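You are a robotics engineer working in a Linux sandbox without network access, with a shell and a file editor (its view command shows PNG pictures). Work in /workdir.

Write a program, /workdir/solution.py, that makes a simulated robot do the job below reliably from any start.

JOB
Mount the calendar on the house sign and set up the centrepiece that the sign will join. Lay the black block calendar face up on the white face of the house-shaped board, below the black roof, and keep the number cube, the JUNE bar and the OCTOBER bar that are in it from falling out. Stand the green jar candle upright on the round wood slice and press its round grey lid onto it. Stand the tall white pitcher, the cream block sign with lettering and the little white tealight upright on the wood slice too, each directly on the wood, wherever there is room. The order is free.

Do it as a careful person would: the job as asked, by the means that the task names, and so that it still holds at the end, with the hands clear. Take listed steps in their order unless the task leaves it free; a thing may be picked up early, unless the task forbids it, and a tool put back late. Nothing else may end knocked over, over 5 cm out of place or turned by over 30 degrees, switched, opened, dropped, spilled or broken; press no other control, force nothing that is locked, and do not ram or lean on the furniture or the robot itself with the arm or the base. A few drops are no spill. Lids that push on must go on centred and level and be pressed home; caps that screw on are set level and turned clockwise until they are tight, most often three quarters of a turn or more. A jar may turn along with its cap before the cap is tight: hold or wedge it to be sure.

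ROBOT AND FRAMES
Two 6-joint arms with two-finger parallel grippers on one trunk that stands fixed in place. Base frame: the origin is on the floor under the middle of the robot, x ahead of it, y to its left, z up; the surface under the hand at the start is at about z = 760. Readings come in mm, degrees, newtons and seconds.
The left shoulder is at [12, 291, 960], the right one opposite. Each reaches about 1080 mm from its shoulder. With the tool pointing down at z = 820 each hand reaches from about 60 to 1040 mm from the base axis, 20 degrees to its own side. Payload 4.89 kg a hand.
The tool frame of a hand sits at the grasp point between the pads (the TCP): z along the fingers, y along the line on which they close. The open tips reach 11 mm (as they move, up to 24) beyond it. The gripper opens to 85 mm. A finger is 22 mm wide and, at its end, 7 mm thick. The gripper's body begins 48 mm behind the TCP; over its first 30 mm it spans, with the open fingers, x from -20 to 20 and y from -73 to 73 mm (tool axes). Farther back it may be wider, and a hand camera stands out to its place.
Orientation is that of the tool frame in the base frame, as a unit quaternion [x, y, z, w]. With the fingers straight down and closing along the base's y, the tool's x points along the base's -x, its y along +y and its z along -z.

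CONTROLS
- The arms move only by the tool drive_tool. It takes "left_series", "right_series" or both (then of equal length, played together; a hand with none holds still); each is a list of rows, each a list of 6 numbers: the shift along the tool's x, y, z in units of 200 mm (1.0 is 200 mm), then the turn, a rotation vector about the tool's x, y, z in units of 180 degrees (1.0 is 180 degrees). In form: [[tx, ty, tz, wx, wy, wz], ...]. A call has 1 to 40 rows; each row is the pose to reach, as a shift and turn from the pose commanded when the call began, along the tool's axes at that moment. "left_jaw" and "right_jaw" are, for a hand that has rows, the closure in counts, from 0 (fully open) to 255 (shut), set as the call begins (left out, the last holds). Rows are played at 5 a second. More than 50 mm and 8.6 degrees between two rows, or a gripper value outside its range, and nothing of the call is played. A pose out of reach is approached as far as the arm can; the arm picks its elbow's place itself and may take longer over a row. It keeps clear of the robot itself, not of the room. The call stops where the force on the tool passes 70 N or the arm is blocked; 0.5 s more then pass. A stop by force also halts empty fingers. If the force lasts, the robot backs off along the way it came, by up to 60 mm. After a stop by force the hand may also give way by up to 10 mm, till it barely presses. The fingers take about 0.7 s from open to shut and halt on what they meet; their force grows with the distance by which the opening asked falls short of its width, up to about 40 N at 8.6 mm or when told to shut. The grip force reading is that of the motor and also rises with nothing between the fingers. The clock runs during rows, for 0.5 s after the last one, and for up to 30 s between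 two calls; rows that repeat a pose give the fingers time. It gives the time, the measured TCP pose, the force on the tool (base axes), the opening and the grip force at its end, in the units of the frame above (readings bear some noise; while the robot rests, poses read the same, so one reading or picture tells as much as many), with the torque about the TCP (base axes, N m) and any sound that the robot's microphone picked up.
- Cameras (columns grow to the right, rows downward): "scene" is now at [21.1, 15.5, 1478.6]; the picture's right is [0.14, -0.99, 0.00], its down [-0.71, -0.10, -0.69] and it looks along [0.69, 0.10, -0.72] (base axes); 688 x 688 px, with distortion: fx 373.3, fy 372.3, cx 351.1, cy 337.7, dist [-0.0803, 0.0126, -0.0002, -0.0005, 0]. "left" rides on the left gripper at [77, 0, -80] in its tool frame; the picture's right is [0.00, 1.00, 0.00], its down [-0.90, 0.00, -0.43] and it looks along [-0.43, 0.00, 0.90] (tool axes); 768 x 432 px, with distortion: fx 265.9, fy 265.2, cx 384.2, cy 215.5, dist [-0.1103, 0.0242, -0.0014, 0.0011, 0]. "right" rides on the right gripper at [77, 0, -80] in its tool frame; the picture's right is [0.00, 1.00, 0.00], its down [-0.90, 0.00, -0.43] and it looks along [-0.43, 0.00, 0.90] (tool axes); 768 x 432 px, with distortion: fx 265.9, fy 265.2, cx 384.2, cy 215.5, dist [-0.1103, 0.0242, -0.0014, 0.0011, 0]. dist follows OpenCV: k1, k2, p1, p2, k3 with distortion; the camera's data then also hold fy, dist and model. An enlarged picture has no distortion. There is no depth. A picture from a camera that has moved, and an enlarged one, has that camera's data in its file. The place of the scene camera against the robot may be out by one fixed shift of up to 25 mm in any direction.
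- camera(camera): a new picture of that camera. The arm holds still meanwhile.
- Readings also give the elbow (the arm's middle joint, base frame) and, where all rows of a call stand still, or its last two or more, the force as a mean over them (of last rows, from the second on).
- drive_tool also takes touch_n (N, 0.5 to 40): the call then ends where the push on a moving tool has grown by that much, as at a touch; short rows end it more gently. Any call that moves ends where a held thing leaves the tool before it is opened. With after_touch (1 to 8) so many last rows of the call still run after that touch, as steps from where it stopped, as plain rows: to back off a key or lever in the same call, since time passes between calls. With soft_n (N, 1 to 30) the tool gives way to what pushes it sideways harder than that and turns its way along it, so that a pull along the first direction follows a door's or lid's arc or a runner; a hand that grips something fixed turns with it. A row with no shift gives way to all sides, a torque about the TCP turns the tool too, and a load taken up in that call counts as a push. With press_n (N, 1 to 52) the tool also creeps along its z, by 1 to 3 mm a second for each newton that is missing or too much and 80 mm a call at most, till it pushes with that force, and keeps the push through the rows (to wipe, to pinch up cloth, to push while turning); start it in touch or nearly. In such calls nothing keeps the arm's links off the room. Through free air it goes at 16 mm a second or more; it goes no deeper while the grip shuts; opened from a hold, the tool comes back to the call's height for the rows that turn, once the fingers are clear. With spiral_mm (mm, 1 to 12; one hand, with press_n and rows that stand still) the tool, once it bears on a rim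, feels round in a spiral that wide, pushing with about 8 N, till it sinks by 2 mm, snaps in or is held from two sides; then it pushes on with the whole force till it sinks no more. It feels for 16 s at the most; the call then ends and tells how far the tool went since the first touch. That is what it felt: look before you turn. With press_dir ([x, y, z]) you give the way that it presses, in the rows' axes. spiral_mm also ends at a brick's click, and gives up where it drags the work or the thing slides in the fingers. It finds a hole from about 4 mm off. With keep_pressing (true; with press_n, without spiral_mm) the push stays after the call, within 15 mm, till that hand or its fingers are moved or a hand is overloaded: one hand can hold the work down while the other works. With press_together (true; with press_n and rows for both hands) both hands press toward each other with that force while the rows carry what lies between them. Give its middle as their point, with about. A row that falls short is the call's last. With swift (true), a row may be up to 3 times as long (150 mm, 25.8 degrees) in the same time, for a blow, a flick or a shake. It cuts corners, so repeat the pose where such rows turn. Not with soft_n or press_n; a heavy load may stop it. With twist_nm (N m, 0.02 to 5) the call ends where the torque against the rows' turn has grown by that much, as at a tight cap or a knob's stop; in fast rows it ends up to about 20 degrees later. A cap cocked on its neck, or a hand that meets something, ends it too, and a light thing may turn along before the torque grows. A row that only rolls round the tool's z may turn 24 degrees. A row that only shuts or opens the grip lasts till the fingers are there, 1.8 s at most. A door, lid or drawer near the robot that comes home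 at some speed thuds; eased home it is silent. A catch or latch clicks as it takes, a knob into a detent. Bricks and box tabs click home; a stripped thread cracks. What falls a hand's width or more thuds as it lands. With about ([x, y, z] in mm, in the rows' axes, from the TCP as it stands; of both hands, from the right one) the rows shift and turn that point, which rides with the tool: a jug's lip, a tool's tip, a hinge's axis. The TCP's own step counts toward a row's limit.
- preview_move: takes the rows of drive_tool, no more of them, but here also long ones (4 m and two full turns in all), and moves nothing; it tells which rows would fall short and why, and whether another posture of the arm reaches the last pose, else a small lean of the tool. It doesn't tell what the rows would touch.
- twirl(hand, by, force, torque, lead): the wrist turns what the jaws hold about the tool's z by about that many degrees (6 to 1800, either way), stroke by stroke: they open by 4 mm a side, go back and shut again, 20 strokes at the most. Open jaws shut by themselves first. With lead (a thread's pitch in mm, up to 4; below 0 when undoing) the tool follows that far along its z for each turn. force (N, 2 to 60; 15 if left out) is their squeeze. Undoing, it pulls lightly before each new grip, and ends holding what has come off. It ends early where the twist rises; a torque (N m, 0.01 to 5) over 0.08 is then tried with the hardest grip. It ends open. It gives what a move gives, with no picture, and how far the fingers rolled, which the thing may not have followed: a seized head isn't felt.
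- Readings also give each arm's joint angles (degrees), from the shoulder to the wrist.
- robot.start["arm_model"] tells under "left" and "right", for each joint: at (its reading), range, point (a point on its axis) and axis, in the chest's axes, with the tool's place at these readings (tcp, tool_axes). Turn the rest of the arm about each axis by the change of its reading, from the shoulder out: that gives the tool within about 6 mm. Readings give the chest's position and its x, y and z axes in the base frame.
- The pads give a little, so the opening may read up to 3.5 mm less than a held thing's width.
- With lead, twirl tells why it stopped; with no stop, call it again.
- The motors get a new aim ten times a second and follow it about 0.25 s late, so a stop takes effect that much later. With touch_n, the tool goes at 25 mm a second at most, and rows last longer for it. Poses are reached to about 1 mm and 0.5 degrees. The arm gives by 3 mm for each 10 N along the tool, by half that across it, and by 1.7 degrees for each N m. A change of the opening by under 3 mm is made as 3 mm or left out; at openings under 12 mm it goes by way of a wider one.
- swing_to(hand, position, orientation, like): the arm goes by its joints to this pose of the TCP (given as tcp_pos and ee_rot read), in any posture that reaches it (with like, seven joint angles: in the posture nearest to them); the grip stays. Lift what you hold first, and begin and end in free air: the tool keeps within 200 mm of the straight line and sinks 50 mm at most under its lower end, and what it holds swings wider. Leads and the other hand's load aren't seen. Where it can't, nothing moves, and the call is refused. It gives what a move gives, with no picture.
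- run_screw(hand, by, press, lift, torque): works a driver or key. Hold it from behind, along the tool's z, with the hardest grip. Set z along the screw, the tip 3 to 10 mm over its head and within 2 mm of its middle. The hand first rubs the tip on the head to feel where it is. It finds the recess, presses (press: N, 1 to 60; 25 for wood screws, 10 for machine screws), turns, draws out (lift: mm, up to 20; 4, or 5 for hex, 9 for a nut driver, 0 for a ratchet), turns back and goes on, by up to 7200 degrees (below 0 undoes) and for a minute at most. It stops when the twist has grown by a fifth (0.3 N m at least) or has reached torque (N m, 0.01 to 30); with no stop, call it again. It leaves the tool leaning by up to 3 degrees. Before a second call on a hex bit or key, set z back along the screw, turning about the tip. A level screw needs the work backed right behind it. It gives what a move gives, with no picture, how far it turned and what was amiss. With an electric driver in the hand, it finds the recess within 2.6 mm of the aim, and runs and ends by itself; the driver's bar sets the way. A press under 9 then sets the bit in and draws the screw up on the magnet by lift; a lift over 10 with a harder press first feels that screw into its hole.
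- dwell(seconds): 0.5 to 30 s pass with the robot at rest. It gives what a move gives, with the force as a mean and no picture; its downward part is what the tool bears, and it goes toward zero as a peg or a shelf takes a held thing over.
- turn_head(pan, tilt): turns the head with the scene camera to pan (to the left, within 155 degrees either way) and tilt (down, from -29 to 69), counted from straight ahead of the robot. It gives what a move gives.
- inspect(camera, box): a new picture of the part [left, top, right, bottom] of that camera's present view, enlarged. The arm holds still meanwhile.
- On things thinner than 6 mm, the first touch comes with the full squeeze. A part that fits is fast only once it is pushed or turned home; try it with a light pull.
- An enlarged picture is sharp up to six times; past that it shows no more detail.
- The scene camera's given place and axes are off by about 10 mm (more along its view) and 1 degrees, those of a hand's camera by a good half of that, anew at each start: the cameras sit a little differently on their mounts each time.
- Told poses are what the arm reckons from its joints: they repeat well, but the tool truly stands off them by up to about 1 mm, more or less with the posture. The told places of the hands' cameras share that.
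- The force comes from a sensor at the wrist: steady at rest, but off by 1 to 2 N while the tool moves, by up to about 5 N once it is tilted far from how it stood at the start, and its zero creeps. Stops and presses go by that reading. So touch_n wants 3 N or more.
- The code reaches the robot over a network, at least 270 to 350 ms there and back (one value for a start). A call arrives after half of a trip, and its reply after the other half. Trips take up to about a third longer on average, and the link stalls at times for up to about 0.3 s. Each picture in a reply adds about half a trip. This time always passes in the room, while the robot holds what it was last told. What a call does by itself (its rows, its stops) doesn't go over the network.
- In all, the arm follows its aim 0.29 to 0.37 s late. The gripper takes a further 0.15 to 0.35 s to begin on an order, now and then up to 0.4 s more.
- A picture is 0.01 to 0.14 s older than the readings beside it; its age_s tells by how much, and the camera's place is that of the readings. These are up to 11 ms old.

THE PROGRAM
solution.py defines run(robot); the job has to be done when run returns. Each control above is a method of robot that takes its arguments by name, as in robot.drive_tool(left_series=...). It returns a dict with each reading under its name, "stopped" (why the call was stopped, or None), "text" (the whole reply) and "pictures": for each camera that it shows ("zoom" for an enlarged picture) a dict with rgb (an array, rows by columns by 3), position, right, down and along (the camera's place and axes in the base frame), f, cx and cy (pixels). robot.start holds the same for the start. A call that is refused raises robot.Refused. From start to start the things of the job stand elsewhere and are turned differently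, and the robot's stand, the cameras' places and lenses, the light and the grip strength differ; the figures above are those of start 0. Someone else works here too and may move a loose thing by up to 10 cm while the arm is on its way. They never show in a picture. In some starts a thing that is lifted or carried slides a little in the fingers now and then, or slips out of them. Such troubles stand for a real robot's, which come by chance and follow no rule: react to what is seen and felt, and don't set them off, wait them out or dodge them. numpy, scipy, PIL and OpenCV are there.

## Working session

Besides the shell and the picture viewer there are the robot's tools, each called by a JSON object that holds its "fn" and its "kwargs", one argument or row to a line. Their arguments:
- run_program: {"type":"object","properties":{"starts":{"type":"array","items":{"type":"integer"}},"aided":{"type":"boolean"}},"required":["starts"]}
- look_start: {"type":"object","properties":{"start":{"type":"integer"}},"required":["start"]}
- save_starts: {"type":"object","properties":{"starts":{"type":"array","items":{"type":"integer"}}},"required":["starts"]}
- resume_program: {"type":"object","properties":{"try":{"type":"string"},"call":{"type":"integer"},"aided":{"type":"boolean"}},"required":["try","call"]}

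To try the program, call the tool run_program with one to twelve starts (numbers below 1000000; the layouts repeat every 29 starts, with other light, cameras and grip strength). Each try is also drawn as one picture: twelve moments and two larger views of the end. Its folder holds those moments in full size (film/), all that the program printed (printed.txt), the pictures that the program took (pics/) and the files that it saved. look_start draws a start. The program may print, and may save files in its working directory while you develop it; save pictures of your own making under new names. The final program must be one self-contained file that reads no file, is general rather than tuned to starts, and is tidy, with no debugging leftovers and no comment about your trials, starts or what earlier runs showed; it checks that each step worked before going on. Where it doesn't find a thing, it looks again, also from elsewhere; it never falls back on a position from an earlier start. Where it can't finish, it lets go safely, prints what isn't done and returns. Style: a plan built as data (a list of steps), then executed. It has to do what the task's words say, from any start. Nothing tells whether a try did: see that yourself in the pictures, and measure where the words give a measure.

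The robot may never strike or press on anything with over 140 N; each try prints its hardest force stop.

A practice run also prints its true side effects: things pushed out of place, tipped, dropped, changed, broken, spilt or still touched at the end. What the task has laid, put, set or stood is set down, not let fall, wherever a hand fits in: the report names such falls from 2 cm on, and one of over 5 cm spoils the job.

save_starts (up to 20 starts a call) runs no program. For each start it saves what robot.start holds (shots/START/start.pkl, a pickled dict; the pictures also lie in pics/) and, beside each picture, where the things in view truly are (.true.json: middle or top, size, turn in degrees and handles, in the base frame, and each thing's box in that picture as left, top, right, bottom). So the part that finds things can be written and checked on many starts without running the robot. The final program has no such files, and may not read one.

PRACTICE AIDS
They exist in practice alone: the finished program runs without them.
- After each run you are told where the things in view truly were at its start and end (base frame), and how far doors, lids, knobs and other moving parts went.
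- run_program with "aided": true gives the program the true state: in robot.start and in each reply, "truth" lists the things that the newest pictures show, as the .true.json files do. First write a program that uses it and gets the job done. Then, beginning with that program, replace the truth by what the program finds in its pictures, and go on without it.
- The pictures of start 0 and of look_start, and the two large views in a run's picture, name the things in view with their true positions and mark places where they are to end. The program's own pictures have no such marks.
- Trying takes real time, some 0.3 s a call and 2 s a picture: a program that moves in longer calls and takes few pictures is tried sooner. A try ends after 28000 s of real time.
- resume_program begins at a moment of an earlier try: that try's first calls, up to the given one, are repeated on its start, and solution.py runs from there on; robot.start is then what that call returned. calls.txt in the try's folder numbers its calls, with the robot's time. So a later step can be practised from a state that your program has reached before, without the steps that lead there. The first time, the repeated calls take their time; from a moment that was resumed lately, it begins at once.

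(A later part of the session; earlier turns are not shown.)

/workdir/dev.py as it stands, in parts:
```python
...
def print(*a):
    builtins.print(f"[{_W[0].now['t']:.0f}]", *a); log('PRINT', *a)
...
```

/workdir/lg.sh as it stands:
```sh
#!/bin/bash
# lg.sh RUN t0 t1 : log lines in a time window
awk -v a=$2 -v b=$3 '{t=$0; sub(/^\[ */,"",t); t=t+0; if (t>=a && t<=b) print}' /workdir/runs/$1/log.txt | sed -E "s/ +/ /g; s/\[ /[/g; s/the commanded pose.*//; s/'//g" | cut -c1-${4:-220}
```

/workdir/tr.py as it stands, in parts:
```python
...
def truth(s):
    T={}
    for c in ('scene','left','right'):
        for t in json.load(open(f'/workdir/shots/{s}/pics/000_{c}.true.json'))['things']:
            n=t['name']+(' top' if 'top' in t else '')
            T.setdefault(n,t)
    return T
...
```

```bash
cd /workdir && ./lg.sh 020_start202 0 700 200 | head -330
```

```text
[1.3 #1] drive 2 {} l [634.3 142.3 1119.7 -0. -0. 0. ] F[0.8 0.1 -0.6] w85.1 r [579.4 -271.1 1119.4 -0. -0. -0.1] F[-0.4 0.3 -0.5] w85.1 
[4.4 #2] drive 10 {right_jaw: 0} r [330.1 -620. 1180. -60. -0.1 0.4] F[-0.7 -0.1 -0.1] w85.1 
[7.0 #3] drive 8 {left_jaw: 0} l [716.8 55.5 1102. 56.3 -7.1 0.1] F[0.1 0.3 -0.2] w85.1 
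[10.0 #5] drive 7 {left_jaw: 0} l [713.3 30.5 1185. 29.7 15.2 -0.2] F[0.6 0.1 -0.7] w85.1 
[13.2 #7] drive 7 {left_jaw: 0} l [710.4 53.9 1125.5 -19.2 10. -0.2] F[0.6 -0.3 -0.8] w85.1 
[15.8 #9] drive 5 {left_jaw: 0} l [649.6 53.4 1100.8 -20.7 -21.9 0.2] F[0.1 -0.1 1.6] w85.1 
[18.8 #11] drive 7 {left_jaw: 0} l [616.5 3.6 1191.9 -57.2 -7.2 -0.2] F[0.1 0. 0.2] w85.1 
[22.0 #13] drive 8 {left_jaw: 0} l [586.7 -48.3 1092.4 -104.6 -17.9 0. ] F[0.9 0.2 0.6] w85.1 
[25.3 #15] drive 8 {left_jaw: 0} l [746.7 150. 1114.8 -74.6 12. 0. ] F[0.3 -0.1 -0.8] w85.1 
[28.8 #17] drive 1 {} l [746.6 149.9 1119.1 -74.7 11.9 0.1] F[0.2 -0.6 -1. ] w85.1 r [330. -619.8 1180. -60. 0. 0.2] F[-0.5 -0.1 -0.6] w85.1 
[33.8 #18] drive 19 {left_jaw: 0} l [328.5 618.9 1180. 60.1 0.1 -0.2] F[0.2 0.3 -0.7] w85.1 
[38.2 #19] drive 16 {right_jaw: 0} r [717.2 -56. 1099.9 -56.2 -6.9 -0.3] F[-1. 0. 0.2] w85.1 
[41.2 #21] drive 7 {right_jaw: 0} r [713.8 -31.3 1185.9 -29.8 14.9 0. ] F[-0.1 -0.3 -1. ] w85.1 
[44.3 #23] drive 7 {right_jaw: 0} r [710.8 -52.8 1125.2 18.8 10.1 0.2] F[-0.2 -0.8 -0.4] w85.1 
[46.9 #25] drive 5 {right_jaw: 0} r [650. -53.9 1101.3 20.6 -21.8 -0. ] F[-1.2 -0.1 -0.3] w85.1 
[49.9 #27] drive 7 {right_jaw: 0} r [616.1 -3.7 1190.8 57.5 -7.3 -0. ] F[-1.1 0.2 -1.2] w85.1 
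[53.2 #29] drive 8 {right_jaw: 0} r [586.3 48.6 1092.9 104.4 -17.8 0. ] F[-0.5 -0.6 -0.9] w85.1 
[56.3 #31] drive 8 {right_jaw: 0} r [747.4 -148.5 1114.5 74.9 12.2 -0.1] F[-0.8 -0.3 0. ] w85.1 
[63.5 #33] drive 19 {right_jaw: 0} r [327.6 -618.8 1181.8 -60.5 0.1 -0.1] F[-0.5 0.2 0.1] w85.1 
[71.4 #38] drive 7 {left_jaw: 0} l [628.8 525.2 1191.5 23.8 -7.1 -0.2] F[0.2 -0.4 0. ] w85.1 
[71.4 #39] locate pitcher pic 18 0.85 [561.9 484.1 760. 348. ] near [568. 498. 760. 345.]
[77.2 #40] drive 13 {left_jaw: 0} l [684.2 -5.9 1106.9 -24. -7. 0.3] F[0.6 -0.6 0.8] w85.1 
[77.2 #41] locate slice pic 19 0.93 [620.2 19.7 760. 269.7] near [622. 21. 760. 270.]
[84.0 #42] drive 17 {left_jaw: 0} l [329.6 619.4 1179.3 60.1 -0.2 -0.1] F[0.4 -0.5 0.3] w85.1 
[89.6 #43] drive 18 {right_jaw: 0} r [892.5 -106.1 1047.4 11.9 23. 0. ] F[0.1 -0.7 -1.1] w85.1 
[89.6 #44] locate house pic 20 0.87 [964. -88.3 760. 257.1] near [976. -90. 760. 260.]
[97.7 #45] drive 4 {right_jaw: 0} r [890.2 57.4 1000.9 22. 22.8 -0.4] F[0.2 -1. -0.7] w85.1 
[97.7 #46] locate calendar pic 21 0.78 [939.6 70.4 760. 269.2] near [916. 69. 785. 270.]
[102.5 #47] drive 8 {right_jaw: 0} r [737.2 -221.1 1016.5 5.5 -6.9 0.4] F[-0.5 0.1 -0.5] w85.1 
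[102.5 #48] locate jar pic 22 1.00 [666.8 -225.3 760. 0. ] near [670. -228. 760. 0.]
[108.3 #49] drive 7 {right_jaw: 0} r [645.6 -501. 1011.3 -21. -6.9 0.1] F[-0.3 0.6 0.1] w85.1 
[108.3 #50] locate sign pic 23 0.95 [585.4 -474.3 760. 88.2] near [583. -477. 765. 90.]
[112.3 #51] drive 8 {right_jaw: 0} r [512.9 -200.6 1029.9 10.3 -7.3 -0. ] F[-0.4 0.6 -0.3] w85.1 
[112.3 #52] locate lid pic 24 0.80 [511. -242.3 760. 0. ] near [448. -213. 845. 0.]
[114.6 #53] drive 3 {right_jaw: 0} r [578.1 -236. 945.8 5.6 -6.9 -0. ] F[-0.4 0.2 0.5] w85.1 
[114.6 #54] locate lid pic 25 0.94 [509.8 -241.3 760. 0. ] near [511. -242.3 760. 0. ]
[118.1 #55] drive 7 {right_jaw: 0} r [863.9 -107.4 960.5 12.1 2.9 0. ] F[0. -1.2 -0.6] w85.1 
[118.1 #56] locate tealight pic 26 0.78 [824.9 -112.3 760. 0. ] near [829. -114. 760. 0.]
[120.3 #57] drive 3 {right_jaw: 0} r [882.1 -105.7 1046.4 12.6 23. -0.1] F[-0.3 -0.9 -1.1] w85.1 
[120.3 #58] locate house pic 27 0.87 [963.9 -88.4 760. 257.1] near [964. -88.3 760. 257.1]
[123.0 #59] drive 5 {right_jaw: 0} r [914.6 60.4 976.3 21.3 23.2 -0.3] F[0.7 -1.1 -0.3] w85.1 
[123.0 #60] locate calendar pic 28 0.74 [940.1 70.5 760. 268.9] near [939.6 70.4 760. 269.2]
[123.0 #60] TRANSFER calendar right [892.7 71.3 786.1 -1.1 20. 0. ] -> [920.6 -78.5 791.1 -12.9 20. 0. ] w 76 z 45
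[125.8 #61] drive 4 {right_jaw: 0} r [858.1 71.8 880.1 -1.3 19.9 0.2] F[0.6 -1.3 -0.5] w85.1 
[125.8 #62] check calendar pic 29 0.70 [-0.6 0.3 0. 0.3]
[128.8 #63] drive 7 {right_jaw: 0} r [873.9 71.7 837.6 -1.2 19.8 0.2] F[0.5 -1.1 -0.6] w85.1 
[132.7 #64] drive 14 {touch_n: 4} r [893.1 71.4 786.4 -0.7 20. -0.2] F[0. -0.8 -0.3] w85.1 
[135.3 #65] drive 5 {right_jaw: 255} r [893.2 71.7 786.9 -0.7 20. -0.1] F[0.7 -0.6 2.6] w76.4 
[137.5 #66] drive 6 {} r [892.7 71.1 829.9 -1.2 19.9 -0.2] F[0.2 -1. -2.1] w76.4 
[140.6 #67] drive 10 {} r [920.4 -78.9 831.7 -12.8 20.2 0.1] F[-0.3 -0.6 -1.7] w76.4 
[146.2 #68] drive 25 {touch_n: 6.01} r [920.9 -78.8 791.9 -12.8 20. 0.1] F[0.2 -0.9 0.1] w76.4 stopped in row 24 (right hand): the force on the tool changed by as much as was asked; 
[148.7 #69] drive 5 {right_jaw: 0} r [920.9 -78.9 792. -12.8 20. 0.1] F[0.3 -1.1 -0.9] w84.7 
[150.8 #70] drive 5 {} r [887.2 -71.1 885.2 -12.8 20. 0.1] F[0.5 -0.7 -1. ] w84.7 
[152.7 #71] drive 4 {right_jaw: 0} r [881.3 -106.8 1046.5 12.2 23.1 -0.2] F[-0.2 -1.2 -1.3] w84.7 
[152.7 #72] locate house pic 30 0.69 [963.5 -87.9 760. 256.8] near [963.9 -88.4 760. 257.1]
[154.8 #73] drive 2 {right_jaw: 0} r [939.1 -94.5 981. 12.2 23. -0.1] F[0. -0.3 -0.1] w84.7 
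[154.8 #74] locate calendar pic 31 0.68 [966.6 -90.6 765. 256.6] near [967.1 -89.3 765. -102.8]
[158.2 #75] drive 8 {right_jaw: 0} r [680.3 50.5 1109.5 27.1 -6.3 0.3] F[-1. 0. -0.1] w84.7 
[158.2 #76] locate slice pic 32 0.95 [620.2 18.7 760. 269.8] near [620.2 19.7 760. 269.7]
[162.8 #77] drive 13 {right_jaw: 0} r [647. -498.8 1008.8 -20.4 -7.2 -0.1] F[-0.2 0.2 -0.4] w84.7 
[162.8 #78] locate sign pic 33 0.96 [585.4 -474.3 760. 88.3] near [585.4 -474.3 760. 88.2]
[162.8 #78] TRANSFER sign right [585.4 -474.3 818.6 88.3 0. 0. ] -> [538.2 40.7 843.6 90. 0. 0. ] w 25 z 45
[167.4 #79] drive 15 {right_jaw: 0} r [585.8 -473.9 919.4 88.4 -0.2 0.1] F[-0.3 -0.1 -0.7] w84.7 
[167.4 #80] check sign pic 34 0.91 [0.1 -0. 0. -0. ]
[170.4 #81] drive 7 {right_jaw: 117} r [584.7 -474.7 873.7 88.2 -0.3 0.2] F[-0.3 0.3 -0.2] w46.0 
[174.3 #82] drive 14 {touch_n: 4} r [585.6 -473.3 818.5 87.7 0.3 0.2] F[-0.3 -0.1 -0.8] w46.0 
[175.7 #83] drive 2 {} r [585.5 -474.9 818.9 88.5 -0.2 -0.2] F[-0.7 0.1 -0.5] w46.0 
[178.4 #84] drive 5 {right_jaw: 255} r [585.5 -474.9 819. 88.5 -0.2 -0.2] F[-0.7 0.3 -0.3] w24.9 
[180.6 #85] drive 6 {} r [585.4 -473.9 862.7 88.5 -0.2 -0.2] F[0.3 0.1 -1.2] w24.9 
[188.5 #86] drive 34 {} r [540.5 40.5 866.1 89.8 0.2 0.1] F[0.2 0. -1.3] w24.9 
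[189.9 #87] drive 2 {} r [537.8 40.4 863.9 89.8 0.2 0.1] F[-0.2 -0.4 -1.1] w24.9 
[193.3 #88] drive 25 {touch_n: 3.56} r [537.6 40.2 844.1 89.8 0.1 0.1] F[0.2 0.4 0.1] w24.9 stopped in row 12 (right hand): the force on the tool changed by as much as was asked; 
[195.7 #89] drive 5 {right_jaw: 117} r [537.6 40.2 844.1 89.8 0.2 0.1] F[0.2 0.4 0.1] w46.0 
[198.0 #90] drive 6 {} r [537.9 40.2 944.4 89.8 0.2 0.1] F[-1.1 0.4 -0.2] w46.0 
[200.8 #91] drive 9 {right_jaw: 0} r [678.8 50.4 1109.4 27.4 -6.8 -0.3] F[-1.1 0. -0.8] w85.1 
[200.8 #92] locate slice pic 35 0.95 [620. 19.1 760. 269.7] near [620.2 18.7 760. 269.8]
[203.2 #93] drive 3 {right_jaw: 0} r [594. 75.9 1031.4 32.1 -7.1 0.1] F[-0.3 -0.3 -0.4] w85.1 
[203.2 #94] locate sign pic 36 0.99 [537.5 40.9 785. 89.6] near [537.6 40.2 785. 89.8]
[205.5 #95] drive 3 {right_jaw: 0} r [679.5 49.7 1108.2 27.1 -6.8 0.2] F[-0.5 0.4 -0.2] w85.1 
[205.5 #96] locate slice pic 37 0.96 [620.2 19.1 760. 269.8] near [620. 19.1 760. 269.7]
[208.7 #97] drive 7 {right_jaw: 0} r [859.4 -104.8 961.5 12.5 2.6 -0.3] F[-0.6 0.1 -0.4] w85.1 
[208.7 #98] locate tealight pic 38 0.81 [825.2 -112.2 760. 0. ] near [824.9 -112.3 760. 0. ]
[208.7 #98] TRANSFER tealight right [825.2 -112.2 786.5 45. 0. 0. ] -> [555.2 -68.9 811.5 75. 0. 0. ] w 38 z 45
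[211.4 #99] drive 5 {right_jaw: 0} r [825.9 -112.3 885.7 45.3 0.2 -0.2] F[-0.8 0.9 -0.9] w85.1 
[211.4 #100] check tealight pic 39 0.95 [0.7 -0.9 0. 0. ]
[214.2 #101] drive 6 {right_jaw: 93} r [824.9 -112.3 841.3 44.8 0.2 -0.2] F[-0.3 0.2 -0.2] w54.0 
[218.1 #102] drive 14 {touch_n: 4} r [824.9 -112.3 786.8 44.8 -0.2 0.2] F[-0.5 -0.2 0.3] w54.0 
[220.7 #103] drive 5 {right_jaw: 159} r [824.9 -112.3 787. 45.3 -0.2 0.2] F[-0.5 -0.4 0.6] w38.0 
[222.9 #104] drive 6 {} r [825. -112.2 831.2 44.8 -0.2 0.2] F[-0.6 -0.3 -0.7] w37.6 
[227.6 #105] drive 18 {} r [556. -69. 830.6 75. 0. 0.3] F[-0.4 -0.1 -0.5] w37.6 
[229.1 #106] drive 2 {} r [554.8 -68.9 831.7 74.9 0.2 -0.3] F[-0.4 0. -0.6] w37.6 
[232.3 #107] drive 25 {touch_n: 3.84} r [554.9 -68.8 812.5 74.9 0.2 -0.3] F[0. -0.1 -0.4] w37.6 stopped in row 12 (right hand): the force on the tool changed by as much as was asked; 
[234.8 #108] drive 5 {right_jaw: 93} r [554.9 -68.8 812.5 74.9 0.2 -0.3] F[-0.4 0. -0.9] w53.6 
[236.9 #109] drive 5 {} r [554. -69.2 912.4 74.9 0.2 -0.3] F[-0.4 -0.3 -0.8] w53.6 
[239.4 #110] drive 7 {right_jaw: 0} r [678.6 51.4 1108.6 27.5 -6.9 -0.1] F[-0.8 0.4 -0.6] w85.1 
[239.4 #111] locate slice pic 40 0.95 [620.4 19.2 760. 269.8] near [620.2 19.1 760. 269.8]
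[241.9 #112] drive 4 {right_jaw: 0} r [616.5 -44.1 976.7 22.5 -7.2 0. ] F[-0.3 0. -0.5] w85.1 
[241.9 #113] locate tealight pic 41 0.99 [555.1 -67.7 785. 0. ] near [554.9 -68.8 785. 74.9]
[244.3 #114] drive 4 {right_jaw: 0} r [679.2 50.3 1108.4 27.1 -6.9 -0.2] F[-0.8 0. -0.4] w85.1 
[244.3 #115] locate slice pic 42 0.94 [620.1 19. 760. 269.8] near [620.4 19.2 760. 269.8]
[247.6 #116] drive 7 {right_jaw: 0} r [733.3 -219.1 1018.9 5.6 -7.1 0.4] F[-0.1 0.1 -0.3] w85.1 
[247.6 #117] locate jar pic 43 1.00 [666.9 -225.2 760. 0. ] near [666.8 -225.3 760. 0. ]
[247.6 #117] TRANSFER jar right [666.9 -273.2 849.4 -0. 0. 0. ] -> [655.1 -101. 874.4 0. 0. 0. ] w 5 z 45
[249.8 #118] drive 3 {right_jaw: 0} r [666.8 -273.9 950. -0.1 0.1 -0.5] F[-0.1 -0.2 -1. ] w85.1 
[249.8 #119] check jar pic 44 0.98 [-0.8 0. 0. 0. ]
[252.8 #120] drive 7 {right_jaw: 165} r [667.1 -272.7 904.5 -0.1 -0. 0. ] F[-0.1 -0.3 -0.3] w30.4 
[256.7 #121] drive 14 {touch_n: 4} r [666.8 -272.8 848.7 -0.1 -0.1 -0. ] F[-0.7 -0.1 0.2] w30.4 
[259.3 #122] drive 5 {right_jaw: 255} r [666.8 -272.6 848.8 0.3 -0.1 0. ] F[0.2 1. 0.3] w4.8 
[261.6 #123] drive 6 {} r [666.7 -274. 894.6 -0.1 -0.1 -0.1] F[-0.3 -0.3 -6.6] w4.8 
[265.0 #124] drive 12 {} r [655.1 -100.5 895.3 -0.1 -0. 0.2] F[-0.2 0.5 -6.2] w4.8 
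[266.4 #125] drive 2 {} r [655.3 -101.6 894.3 -0.1 -0. 0.2] F[-0.5 0.1 -5.8] w4.8 
[270.1 #126] drive 25 {touch_n: 7.27} r [655.8 -101.5 873.8 -0.1 0.1 0.5] F[-0.2 0.2 -4.8] w4.8 stopped in row 14 (right hand): the force on the tool changed by as much as was asked; 
[272.7 #127] drive 5 {right_jaw: 165} r [655.8 -101.4 873.8 -0.1 0.1 -0.1] F[-0.5 0.3 -0.4] w30.0 
[274.9 #128] drive 6 {} r [655. -101.5 973.6 -0.1 0.1 -0.1] F[-0.4 0. -0.9] w30.0 
[277.9 #129] drive 5 {right_jaw: 0} r [678.4 48.9 1108.8 27.2 -6.7 0.2] F[-0.8 -0.3 -0.3] w85.1 
[277.9 #130] locate slice pic 45 0.95 [620. 18.9 760. 270. ] near [620.1 19. 760. 269.8]
[280.2 #131] drive 3 {right_jaw: 0} r [718.7 -30.9 1045.2 20.9 -7.2 -0.1] F[-0.6 0.3 0.3] w85.1 
[280.2 #132] locate jar pic 46 0.99 [655.2 -55.2 785. 0. ] near [655.9 -53.5 785. -0.1]
[282.1 #133] drive 1 {right_jaw: 0} r [717.9 -30.8 1044. 20.4 -7.1 -0.2] F[-0.8 0.1 0.3] w85.1 
[282.1 #134] locate jar pic 47 0.99 [655.3 -55. 785. 0. ] near [655.2 -55.2 785. 0. ]
[285.0 #135] drive 6 {right_jaw: 0} r [575. -235. 944.1 5.4 -6.6 0.2] F[-0.6 -0.1 -0.1] w85.1 
[285.0 #136] locate lid pic 48 0.93 [509.7 -241.2 760. 0. ] near [509.8 -241.3 760. 0. ]
[289.3 #137] drive 13 {right_jaw: 0} r [510.3 -325.9 886.6 90.1 9.9 0.2] F[0.2 0.4 -0.1] w85.1 
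[294.5 #138] drive 20 {left_jaw: 0} l [501. -119. 899.1 -82.9 9.3 0.2] F[-0.1 -0.5 -0.3] w85.1 
[295.7 #139] drive 1 {left_jaw: 0} l [509.6 -156.4 885.3 -90.1 9.9 0.2] F[0.3 -0.7 -0.7] w85.1 
[295.7 #140] check lid pic 49 0.77 [0.3 -0.7 0. 0. ]
[298.8 #141] drive 7 {left_jaw: 135, right_jaw: 135} l [509.7 -166.5 815.5 -90.1 9.9 -0.3] F[-0.1 -0.1 -0.2] w40.1 r [509.9 -315. 816.3 89.8 9.9 0. ] F[-0.1 0. 0. ] w40.5 
[300.2 #142] drive 2 {} l [509.8 -167.4 816.6 -90.1 10.4 0.2] F[0.1 -0.4 -0.4] w40.1 r [509.9 -315. 815.4 90.2 9.9 -0. ] F[-0.6 -0.1 0.2] w40.5 
[302.8 #143] drive 8 {touch_n: 4} l [510. -167.4 786.2 -90.1 10.4 0.2] F[0.3 -0.1 0. ] w40.1 r [509.9 -315.1 786.2 90.2 9.9 -0. ] F[-0.4 0. 0.8] w40.5 
[305.6 #144] drive 9 {} l [509.5 -180.3 785.4 -90.1 10.4 0.2] F[0.2 -0.3 -0.9] w40.1 r [509.8 -302.3 786.1 90.2 9.9 -0. ] F[-0.7 0.1 -0.3] w40.5 
[307.3 #145] drive 3 {} l [509.6 -180.3 785.8 -90.1 10. 0.1] F[-0.4 6. -1.4] w40.1 r [509.7 -301.4 786.2 90.1 10. -0.1] F[-0.1 -6.4 -0.6] w40.9 
[309.0 #146] drive 3 {} l [510.3 -181. 785.7 -89.9 9.7 0.1] F[-0.2 13.4 -0.8] w40.1 r [510.2 -301.5 786.4 90.1 9.7 -0.1] F[-1.1 -14.1 -1. ] w40.9 
[310.6 #147] drive 3 {} l [510. -180.9 785.7 -90. 9.5 0.1] F[0.2 15.6 -0.4] w40.1 r [509.9 -301.2 786.3 90.1 9.5 -0.1] F[-0.5 -16.6 0.7] w40.9 
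[312.4 #148] drive 4 {} l [509.3 -181.2 801.2 -90. 9.5 0.1] F[-0.1 15.7 -1.1] w40.5 r [509.1 -301.5 799.8 90.1 9.3 -0.1] F[-0.2 -15.5 -0.7] w41.2 
[314.1 #149] drive 3 {} l [510.2 -181.3 801.1 -90. 9.3 0.1] F[0.4 17.3 -1.2] w40.5 r [510. -301.5 801.6 90.1 9.3 -0.1] F[-0.1 -17.8 -0.7] w41.2 
[317.9 #150] drive 14 {} l [509.2 -180.9 911.6 -89.8 9.5 0.1] F[1.1 10.9 -1.2] w40.5 r [509.7 -301.3 912.2 90.3 9.7 -0.1] F[-1.1 -11.3 -0.9] w41.2 
[319.6 #151] drive 3 {} l [510.3 -181.1 912.9 -90. 9.1 0.2] F[-1.1 17.2 -0.8] w40.5 r [510. -301.4 912.1 90. 9.4 -0.2] F[0.5 -18. -1.3] w41.2 
[323.6 #152] drive 15 {} l [581.7 -87.6 909.5 -89.9 9.2 0.2] F[0.1 15.1 -1.2] w40.5 r [581.9 -207.7 912.8 90.1 9.5 -0.1] F[-0.4 -16. -0.3] w41.2 
[325.2 #153] drive 3 {} l [582.6 -88. 912.4 -90. 9.1 0.2] F[-0.7 16.9 -1.2] w40.9 r [582.6 -208.2 911.6 90. 9.4 0. ] F[0.4 -17.5 -0.3] w41.2 
[329.3 #154] drive 15 {} l [654.6 3.3 910.5 -89.5 9.5 0. ] F[-0.5 10.8 -1.3] w40.1 r [655.3 -113.4 913.2 89.7 9.7 0.2] F[0.1 -11.7 -0.3] w39.5 
[330.9 #155] drive 3 {} l [655.7 3. 912. -89.4 9.4 -0. ] F[-1.1 13.4 -0.2] w40.1 r [655.1 -113.1 912.6 89.4 9.4 0.2] F[0.3 -14.3 -0.1] w40.1 
[332.6 #156] drive 3 {} l [655.6 3. 912.4 -89.2 9.3 -0.1] F[-0.2 16.3 0.6] w40.1 r [655.9 -112.8 911.9 89.3 9.2 0.2] F[-0.9 -17.4 0.3] w39.5 
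[335.5 #157] drive 5 {} l [655.7 1.6 904.6 -89.2 9.6 0.1] F[1.1 13.1 1. ] w40.9 r [655.8 -111.8 904.9 89.2 9.5 0.3] F[2. -14.7 2.7] w40.5 
[337.2 #158] drive 3 {} l [655.5 1.9 904.1 -89.1 9.8 0.2] F[2.4 11.4 4.7] w40.9 r [655.6 -111.4 903.8 89.4 9.7 0.3] F[2.7 -14. 6. ] w40.5 
[339.2 #159] drive 5 {left_jaw: 111, right_jaw: 111} l [653.8 11.4 901.5 -89.9 10.3 0.2] F[0.3 -0.5 -0.4] w47.7 r [653.6 -121. 901. 90. 10.1 -0.2] F[0.2 0.4 0.3] w48.5 heard: snap
[341.6 #160] drive 7 {} l [654.1 25. 1000.8 -89.8 10.3 0.2] F[0. -0.4 -0.9] w47.7 r [654.2 -135.2 1001.2 90. 10.1 -0.2] F[0.1 0.1 -0.1] w48.5 
[347.0 #161] drive 21 {left_jaw: 0} l [331. 619.9 1182.7 60. 0.1 -0.1] F[-0.2 -0.5 0. ] w85.1 
[350.3 #162] drive 11 {right_jaw: 0} r [717.5 -31.7 1055.4 20.5 -7.4 -0.1] F[-0.8 -0.4 0.3] w85.1 
[350.3 #163] locate lid pic 50 0.99 [654.4 -55.7 870. 0. ] near [655.3 -55. 870. 0. ]
[352.2 #164] drive 1 {right_jaw: 0} r [717.1 -33. 1055.3 20.7 -6.8 0.3] F[-0.3 0.4 -0.1] w85.1 
[352.2 #165] locate lid pic 51 0.99 [654.3 -55.6 870. 0. ] near [654.4 -55.7 870. 0. ]
[354.3 #166] drive 1 {right_jaw: 0} r [716.5 -32.2 1055.2 20.1 -7. -0.3] F[-0.7 -0.2 0. ] w85.1 
[354.3 #167] locate lid pic 52 0.99 [654.2 -55.7 870. 0. ] near [654.3 -55.6 870. 0. ]
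[356.2 #168] drive 1 {right_jaw: 0} r [717. -32. 1055.4 20.7 -6.8 0.3] F[-0.8 0.5 0. ] w85.1 
[356.2 #169] locate lid pic 53 0.98 [654.1 -55.8 870. 0. ] near [654.2 -55.7 870. 0. ]
[359.4 #170] drive 3 {right_jaw: 0} r [653.5 -55.8 967.3 20.3 -0.4 -0.1] F[-0.8 0. -0.9] w85.1 
[362.2 #171] drive 9 {right_jaw: 255} r [654.3 -55.6 920.3 20.3 -0. -0.2] F[-0.6 -0.4 0.3] w0.0 
[364.9 #172] drive 9 {touch_n: 4} r [654.2 -55.8 907.9 20.3 -0. -0.2] F[0.1 0. 0.8] w0.0 stopped in row 9 (right hand): the force on the tool changed by as much as was asked; 
[367.5 #173] drive 8 {press_n: 35} r [654.3 -55.9 907.7 20.3 0.2 0.2] F[-7. -4.5 35.1] w0.0 
[369.5 #174] drive 5 {} r [653.6 -55.7 991.1 20.7 -0. -0.2] F[-0.5 0.2 -0.6] w0.0 
[372.4 #175] drive 4 {right_jaw: 0} r [678.8 49.2 1108.7 27.2 -7.1 0.1] F[-0.5 0. 0. ] w85.1 
[372.4 #176] locate slice pic 54 0.95 [620.1 19.2 760. 269.9] near [620. 18.9 760. 270. ]
[377.6 #177] drive 17 {right_jaw: 0} r [327.9 -619.1 1177.9 -60.3 -0.3 0.2] F[-0.9 -0.2 0. ] w85.1 
[381.1 #178] drive 7 {left_jaw: 0} l [622.3 510.7 1191.4 22.6 -6.9 -0.1] F[0.1 -0.2 0.5] w85.1 
[381.1 #179] locate pitcher pic 55 0.84 [562.2 484.2 760. 346. ] near [561.9 484.1 760. 348. ]
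[381.1 #179] TRANSFER pitcher left [518.6 495.1 1005. 76. 0. -6. ] -> [623.3 121.1 1030. 45. 0. -6. ] w 7 z 45
[385.6 #180] drive 9 {left_jaw: 0} l [509.5 496.7 1104.4 76. 0.3 -5.8] F[0.4 -0.4 -0.1] w85.1 
[385.6 #181] check pitcher pic 56 0.59 [2.6 3.8 0. 2.8]
[388.5 #182] drive 6 {left_jaw: 135} l [512.4 496.9 1059.5 75.9 -0.2 -6.1] F[0.2 0. -0.1] w40.1 
[392.3 #183] drive 14 {touch_n: 4} l [518.6 495.2 1005. 75.9 -0.2 -6.1] F[0.7 -0.5 0. ] w40.1 
[395.0 #184] drive 5 {left_jaw: 255} l [518.6 495. 1005.2 75.9 0.3 -5.9] F[1. -0.4 0.6] w6.1 
[397.2 #185] drive 6 {} l [519.2 494.8 1050.3 75.9 -0.2 -5.7] F[0.3 0.1 -3.7] w6.1 
[401.1 #186] drive 26 {} l [573.4 300.2 1050.2 60. 0.2 -6.1] F[0.6 0.4 -0.5] w0.0 stopped in row 15 (left hand): the held thing left the tool; 
[404.2 #187] drive 5 {left_jaw: 135} l [573.4 300.3 1050.4 59.9 0.2 -6.2] F[0.5 0.1 -0.3] w40.1 
[406.4 #188] drive 6 {} l [564. 305.8 1149.2 59.9 0.2 -6.3] F[0. -0.7 -0.1] w40.1 
[406.4 #188] PRINT stand the pitcher on the wood slice: stopped in row 15 (left hand): the held thing left the tool; 
[410.1 #189] drive 13 {left_jaw: 0} l [680.9 -8.7 1108.3 -24.1 -7.3 -0. ] F[0.1 -0.8 1. ] w85.1 
[410.1 #190] locate slice pic 57 0.89 [620.1 19.9 760. 269.6] near [620.1 19.2 760. 269.9]
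[413.2 #191] drive 7 {left_jaw: 0} l [680.4 277.1 1190.9 -1. -6.7 -0.2] F[0.7 -0.5 0.8] w85.1 
[413.2 #192] locate pitcher pic 58 0.93 [589.7 308.3 760. 1. ] near [612.4 277.7 760. -30. ]
[413.2 #192] TRANSFER pitcher left [544.7 307.5 1005. -89. 0. 6. ] -> [611.6 78.2 1030. -75. 0. 6. ] w 7 z 45
[417.8 #193] drive 13 {left_jaw: 0} l [533.8 307. 1105.6 -88.9 -0.3 5.8] F[0.6 -0.4 -0.2] w85.1 
[417.8 #194] check pitcher pic 59 0.67 [3.4 -3.9 0. 1.6]
[420.8 #195] drive 7 {left_jaw: 135} l [538.8 307.3 1059.4 -89. 0.1 6. ] F[0.3 -0.3 -0.1] w40.1 
[424.7 #196] drive 14 {touch_n: 4} l [544.9 307.3 1005.2 -89. 0.1 6. ] F[0.5 -0.3 0.4] w40.1 
[427.6 #197] drive 5 {left_jaw: 255} l [544.9 307.4 1005.2 -89. -0. 5.9] F[0.6 0.2 0.4] w6.1 
[429.8 #198] drive 6 {} l [544.2 307.7 1049.4 -89. 0.1 6. ] F[0.4 -0.3 -4.2] w6.1 
[434.0 #199] drive 16 {} l [611.8 78.7 1050.2 -74.8 0.2 6.1] F[0.2 0.5 -3.8] w6.1 
[437.6 #200] drive 25 {touch_n: 5.9399999999999995} l [612.1 78.6 1030.2 -74.9 0.2 6.2] F[1.2 -0.1 -1.6] w6.1 stopped in row 14 (left hand): the force on the tool changed by as much as was asked; 
[440.3 #201] drive 5 {left_jaw: 135} l [612.1 78.6 1030.2 -74.9 0.1 6.1] F[0.9 -0.2 0.1] w40.1 
[442.4 #202] drive 5 {} l [601.7 76.6 1129.3 -74.9 0.1 6.1] F[0.7 -0.4 -0.5] w40.1 
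[445.0 #203] drive 8 {left_jaw: 0} l [680.5 -8.5 1108.8 -24.4 -7.4 -0.1] F[0.2 0.1 1.2] w85.1 
[445.0 #204] locate slice pic 60 0.93 [620.5 19.8 760. 269.5] near [620.1 19.9 760. 269.6]
[448.1 #205] drive 7 {left_jaw: 0} l [714.6 121.1 1215.9 27.4 -6.8 -0.3] F[0.5 -0.5 0.3] w85.1 
[448.1 #206] locate pitcher pic 61 0.86 [652.9 90.4 785. 17.3] near [655.5 90.3 785. 15.1]
[452.1 #207] drive 10 {left_jaw: 0} l [885. -56.4 1045.7 -22.4 22.8 0. ] F[0.7 -0.6 -1.9] w85.1 
[452.1 #208] locate house pic 62 0.81 [965.1 -86.9 760. 257.4] near [963.5 -87.9 760. 256.8]
[457.9 #209] drive 20 {left_jaw: 0} l [325.5 616.9 1180.1 60.3 -0. -0.3] F[0.5 -0.4 -0.5] w85.1 
[463.7 #210] drive 19 {right_jaw: 0} r [938.9 -95.8 980.7 12.1 23.1 -0. ] F[0.4 -1.5 -0.5] w85.1 
[463.7 #211] locate calendar pic 63 0.67 [966.6 -90.9 765. 256.4] near [966.6 -90.6 765. 256.6]
[468.5 #212] drive 10 {right_jaw: 0} r [680.4 50.8 1108.7 27.5 -7. -0.1] F[-0.1 -0.1 -1. ] w85.1 
[468.5 #213] locate slice pic 64 0.94 [619.9 19.2 760. 269.3] near [620.5 19.8 760. 269.5]
[473.7 #214] drive 17 {right_jaw: 0} r [326.8 -618.2 1180.5 -60.4 -0.4 0. ] F[0.4 -0.2 -0.4] w85.1 
[479.0 #215] drive 21 {left_jaw: 0} l [559.9 -21.9 1029.7 -70.7 -7.3 -0.1] F[0.3 -0.3 0.4] w85.1 
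[479.0 #216] locate sign pic 65 0.99 [538. 41.7 785. 89.7] near [537.5 40.9 785. 89.6]
[482.5 #217] drive 9 {left_jaw: 0} l [679.9 -8. 1108.2 -24.6 -6.9 0. ] F[-0.1 -0.2 0.5] w85.1 
[482.5 #218] locate slice pic 66 0.94 [620.7 20. 760. 269.4] near [619.9 19.2 760. 269.3]
[485.7 #219] drive 7 {left_jaw: 0} l [611.8 -105.2 977.3 -32.9 -7. 0.1] F[0.2 -0.3 1.4] w85.1 
[485.7 #220] locate tealight pic 67 0.99 [555.6 -67.1 785. 0. ] near [555.1 -67.7 785. 0. ]
[488.7 #221] drive 7 {left_jaw: 0} l [682.6 -7.1 1107.9 -24.7 -7. -0.2] F[0.5 -0.4 0.6] w85.1 
[488.7 #222] locate slice pic 68 0.90 [620.4 19.9 760. 269.4] near [620.7 20. 760. 269.4]
[491.8 #223] drive 7 {left_jaw: 0} l [672.5 -119.3 1055.2 -73.7 -7. 0.2] F[0.9 0.2 0.3] w85.1 
[491.8 #224] locate lid pic 69 0.99 [654.9 -54.7 870. 0. ] near [654.1 -55.8 870. 0. ]
[493.7 #225] drive 1 {left_jaw: 0} l [673.6 -118.6 1055.2 -73. -6.9 0.1] F[0.6 -0.1 0.8] w85.1 
[493.7 #226] locate lid pic 70 0.99 [654.8 -54.6 870. 0. ] near [654.9 -54.7 870. 0. ]
[495.6 #227] drive 1 {left_jaw: 0} l [673.6 -118.6 1055.2 -73.6 -7. -0.4] F[0.2 -0.1 0.4] w85.1 
[495.6 #228] locate lid pic 71 0.99 [654.9 -54.8 870. 0. ] near [654.8 -54.6 870. 0. ]
[498.8 #229] drive 7 {left_jaw: 0} l [681.4 -7.9 1108.9 -24.5 -7.1 0.1] F[-0.1 0. 0.4] w85.1 
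[498.8 #230] locate slice pic 72 0.94 [620.4 19.9 760. 269.5] near [620.4 19.9 760. 269.4]
[502.1 #231] drive 7 {left_jaw: 0} l [712. 121.1 1216.4 27.5 -6.8 -0.1] F[-0.1 -0.4 0.6] w85.1 
[502.1 #232] locate pitcher pic 73 0.85 [652.8 90. 785. 16.9] near [652.9 90.4 785. 17.3]
[506.9 #233] drive 14 {left_jaw: 0} l [329.3 619.5 1181. 60. -0.2 -0.1] F[0.2 -0.6 -0.1] w85.1 
[506.9 #233] PRINT All done.
[506.9 #233] END {pitcher: array([652.8, 90. , 785. , 16.9]), slice: array([620.4, 19.9, 760. , 269.5]), house: array([965.1, -86.9, 760. , 257.4]), calendar: array([966.6, -90.9, 765. , 256.4]), jar:
```

```bash
cd /workdir && cat tr.py && python - <<'E'
from tr import truth
import numpy as np, collections
np.set_printoptions(precision=0,suppress=True,linewidth=200)
R=collections.defaultdict(list)
for s in range(29):
    T=truth(s); c=np.array(T['wood slice top'].get('centre',T['wood slice top'].get('top')))
    for n,t in T.items():
        p=np.array(t.get('centre',t.get('top'))); R[n].append((*(p[:2]-c[:2]),p[2],*t['size'][:3],t['yaw']) if len(t['size'])==3 else (*(p[:2]-c[:2]),p[2],*t['size'],0,t['yaw']))
for n,v in R.items():
    a=np.array(v,float); print(f'{n:28s}',len(v),'min',a.min(0),'max',a.max(0))
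E
```

```text
import json,sys
def truth(s):
    T={}
    for c in ('scene','left','right'):
        for t in json.load(open(f'/workdir/shots/{s}/pics/000_{c}.true.json'))['things']:
            n=t['name']+(' top' if 'top' in t else '')
            T.setdefault(n,t)
    return T
if __name__=='__main__':
  for n in ['block calendar','house sign front top','jar candle','candle lid','white pitcher','block sign','tealight','wood slice','wood slice top','glue gun']:
    print(n)
    for s in range(29):
        t=truth(s).get(n)
        print('  ',s, None if t is None else (t.get('centre',t.get('top')),t.get('size'),t.get('yaw'),t.get('foot_top_z')))
  print({n for s in range(29) for n in truth(s)})Traceback (most recent call last):
  File "<stdin>", line 8, in <module>
KeyError: 'size'
```

View /workdir/start0/pics/000_scene.png

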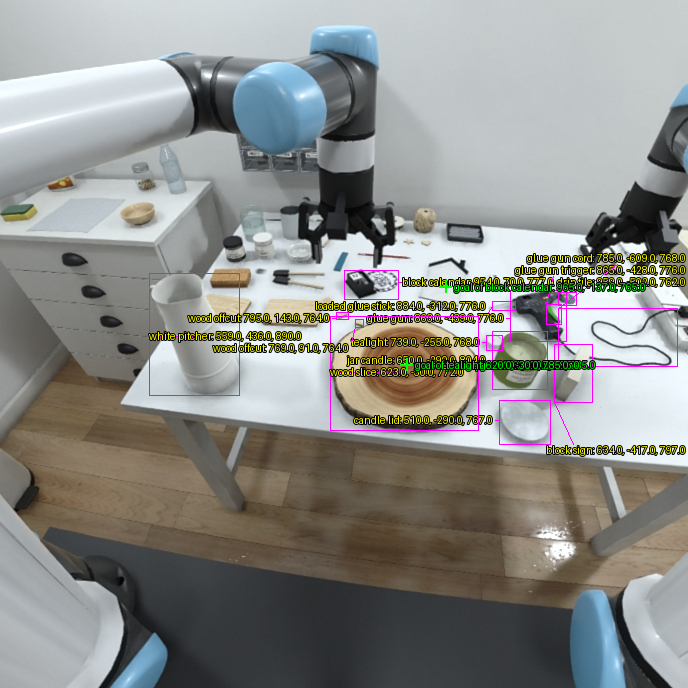

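```bash
cd /workdir && python - <<'E'
from tr import truth
import numpy as np, collections
np.set_printoptions(precision=0,suppress=True,linewidth=200)
R=collections.defaultdict(list)
for s in range(29):
    T=truth(s); c=np.array(T['wood slice top'].get('centre',T['wood slice top'].get('top')))
    for n,t in T.items():
        p=np.array(t.get('centre',t.get('top'))); sz=(list(t.get('size',[]))+[0,0,0])[:3]; R[n].append((*(p[:2]-c[:2]),p[2],*sz,t.get('yaw',0)))
for n,v in R.items():
    a=np.array(v,float); print(f'{n:28s}',len(v),'min',a.min(0),'max',a.max(0))
print(truth(0)['glue gun'])
E
```

```text
block calendar               29 min [ 270.   51.  777.  105.  152.   34. -173.] max [396. 131. 777. 105. 152.  34. 179.]
house sign front top         29 min [ 345. -107.  765.  112.  156.    0. -102.] max [ 345. -107.  765.  112.  156.    0. -102.]
jar candle                   29 min [ -41. -481.  804.  100.  100.   88. -178.] max [  47. -244.  804.  100.  100.   88.  179.]
wood slice top               29 min [  0.   0. 785. 230. 230.   0. -90.] max [  0.   0. 785. 230. 230.   0. -90.]
white pitcher                29 min [-120.  271.  890.  124.  166.  260. -179.] max [ 29. 520. 890. 124. 166. 260. 179.]
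block sign                   29 min [-133. -615.  797.  125.   25.   75. -167.] max [  64. -314.  797.  125.   25.   75.  161.]
tealight                     29 min [ -49. -390.  768.   38.   38.   17. -162.] max [315. -76. 768.  38.  38.  17. 168.]
glue gun trigger             20 min [ 245. -398.  776.    0.    0.    0.    0.] max [ 246. -398.  776.    0.    0.    0.    0.]
glue gun                     18 min [ 243. -409.  776.  184.  177.   32.  -67.] max [ 243. -409.  776.  184.  177.   32.  -67.]
candle lid                   28 min [-110. -260.  767.  102.  102.   14.  -90.] max [-110. -260.  767.  102.  102.   14.  -90.]
loaded glue stick            16 min [ 264. -282.  776.    0.    0.    0.    0.] max [ 264. -281.  776.    0.    0.    0.    0.]
wood slice                   27 min [  3.   0. 772. 342. 327.  25. -90.] max [  3.   0. 772. 342. 327.  25. -90.]
glue gun cord                18 min [ 165. -579.  768.    0.    0.    0.    0.] max [ 165. -579.  768.    0.    0.    0.    0.]
wood offcut                  26 min [ 149.  121.  764.   24.   14.    8. -105.] max [175. 173. 764.  30.  14.   8. -50.]
drip tile                    5 min [ 339. -472.  762.   52.   52.    4.  -67.] max [ 340. -472.  762.   52.   52.    4.  -67.]
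blank plaque                 15 min [165. 310. 766. 150. 100.  12. -86.] max [165. 310. 766. 150. 100.  12. -86.]
low digit cube               2 min [ 306.   42.  777.   28.   28.   28. -137.] max [323. 135. 777.  28.  28.  28.  -8.]
month bar                    1 min [249. -88. 765.  60.  10.  10.  87.] max [249. -88. 765.  60.  10.  10.  87.]
outlet switch                2 min [ 196. -766.  798.    0.    0.    0.    0.] max [ 196. -765.  798.    0.    0.    0.    0.]
rough plaque                 1 min [160. 510. 766. 140.  90.  12. -95.] max [160. 510. 766. 140.  90.  12. -95.]
{'name': 'glue gun', 'centre': [863.0, -439.0, 776.0], 'size': [184.0, 177.0, 32.0], 'yaw': -67.0, 'tilt': 0, 'foot_top_z': [760.0, 792.0], 'handles': [[828.0, -404.0, 776.0]], 'box': [510, 290, 566, 341]}
```

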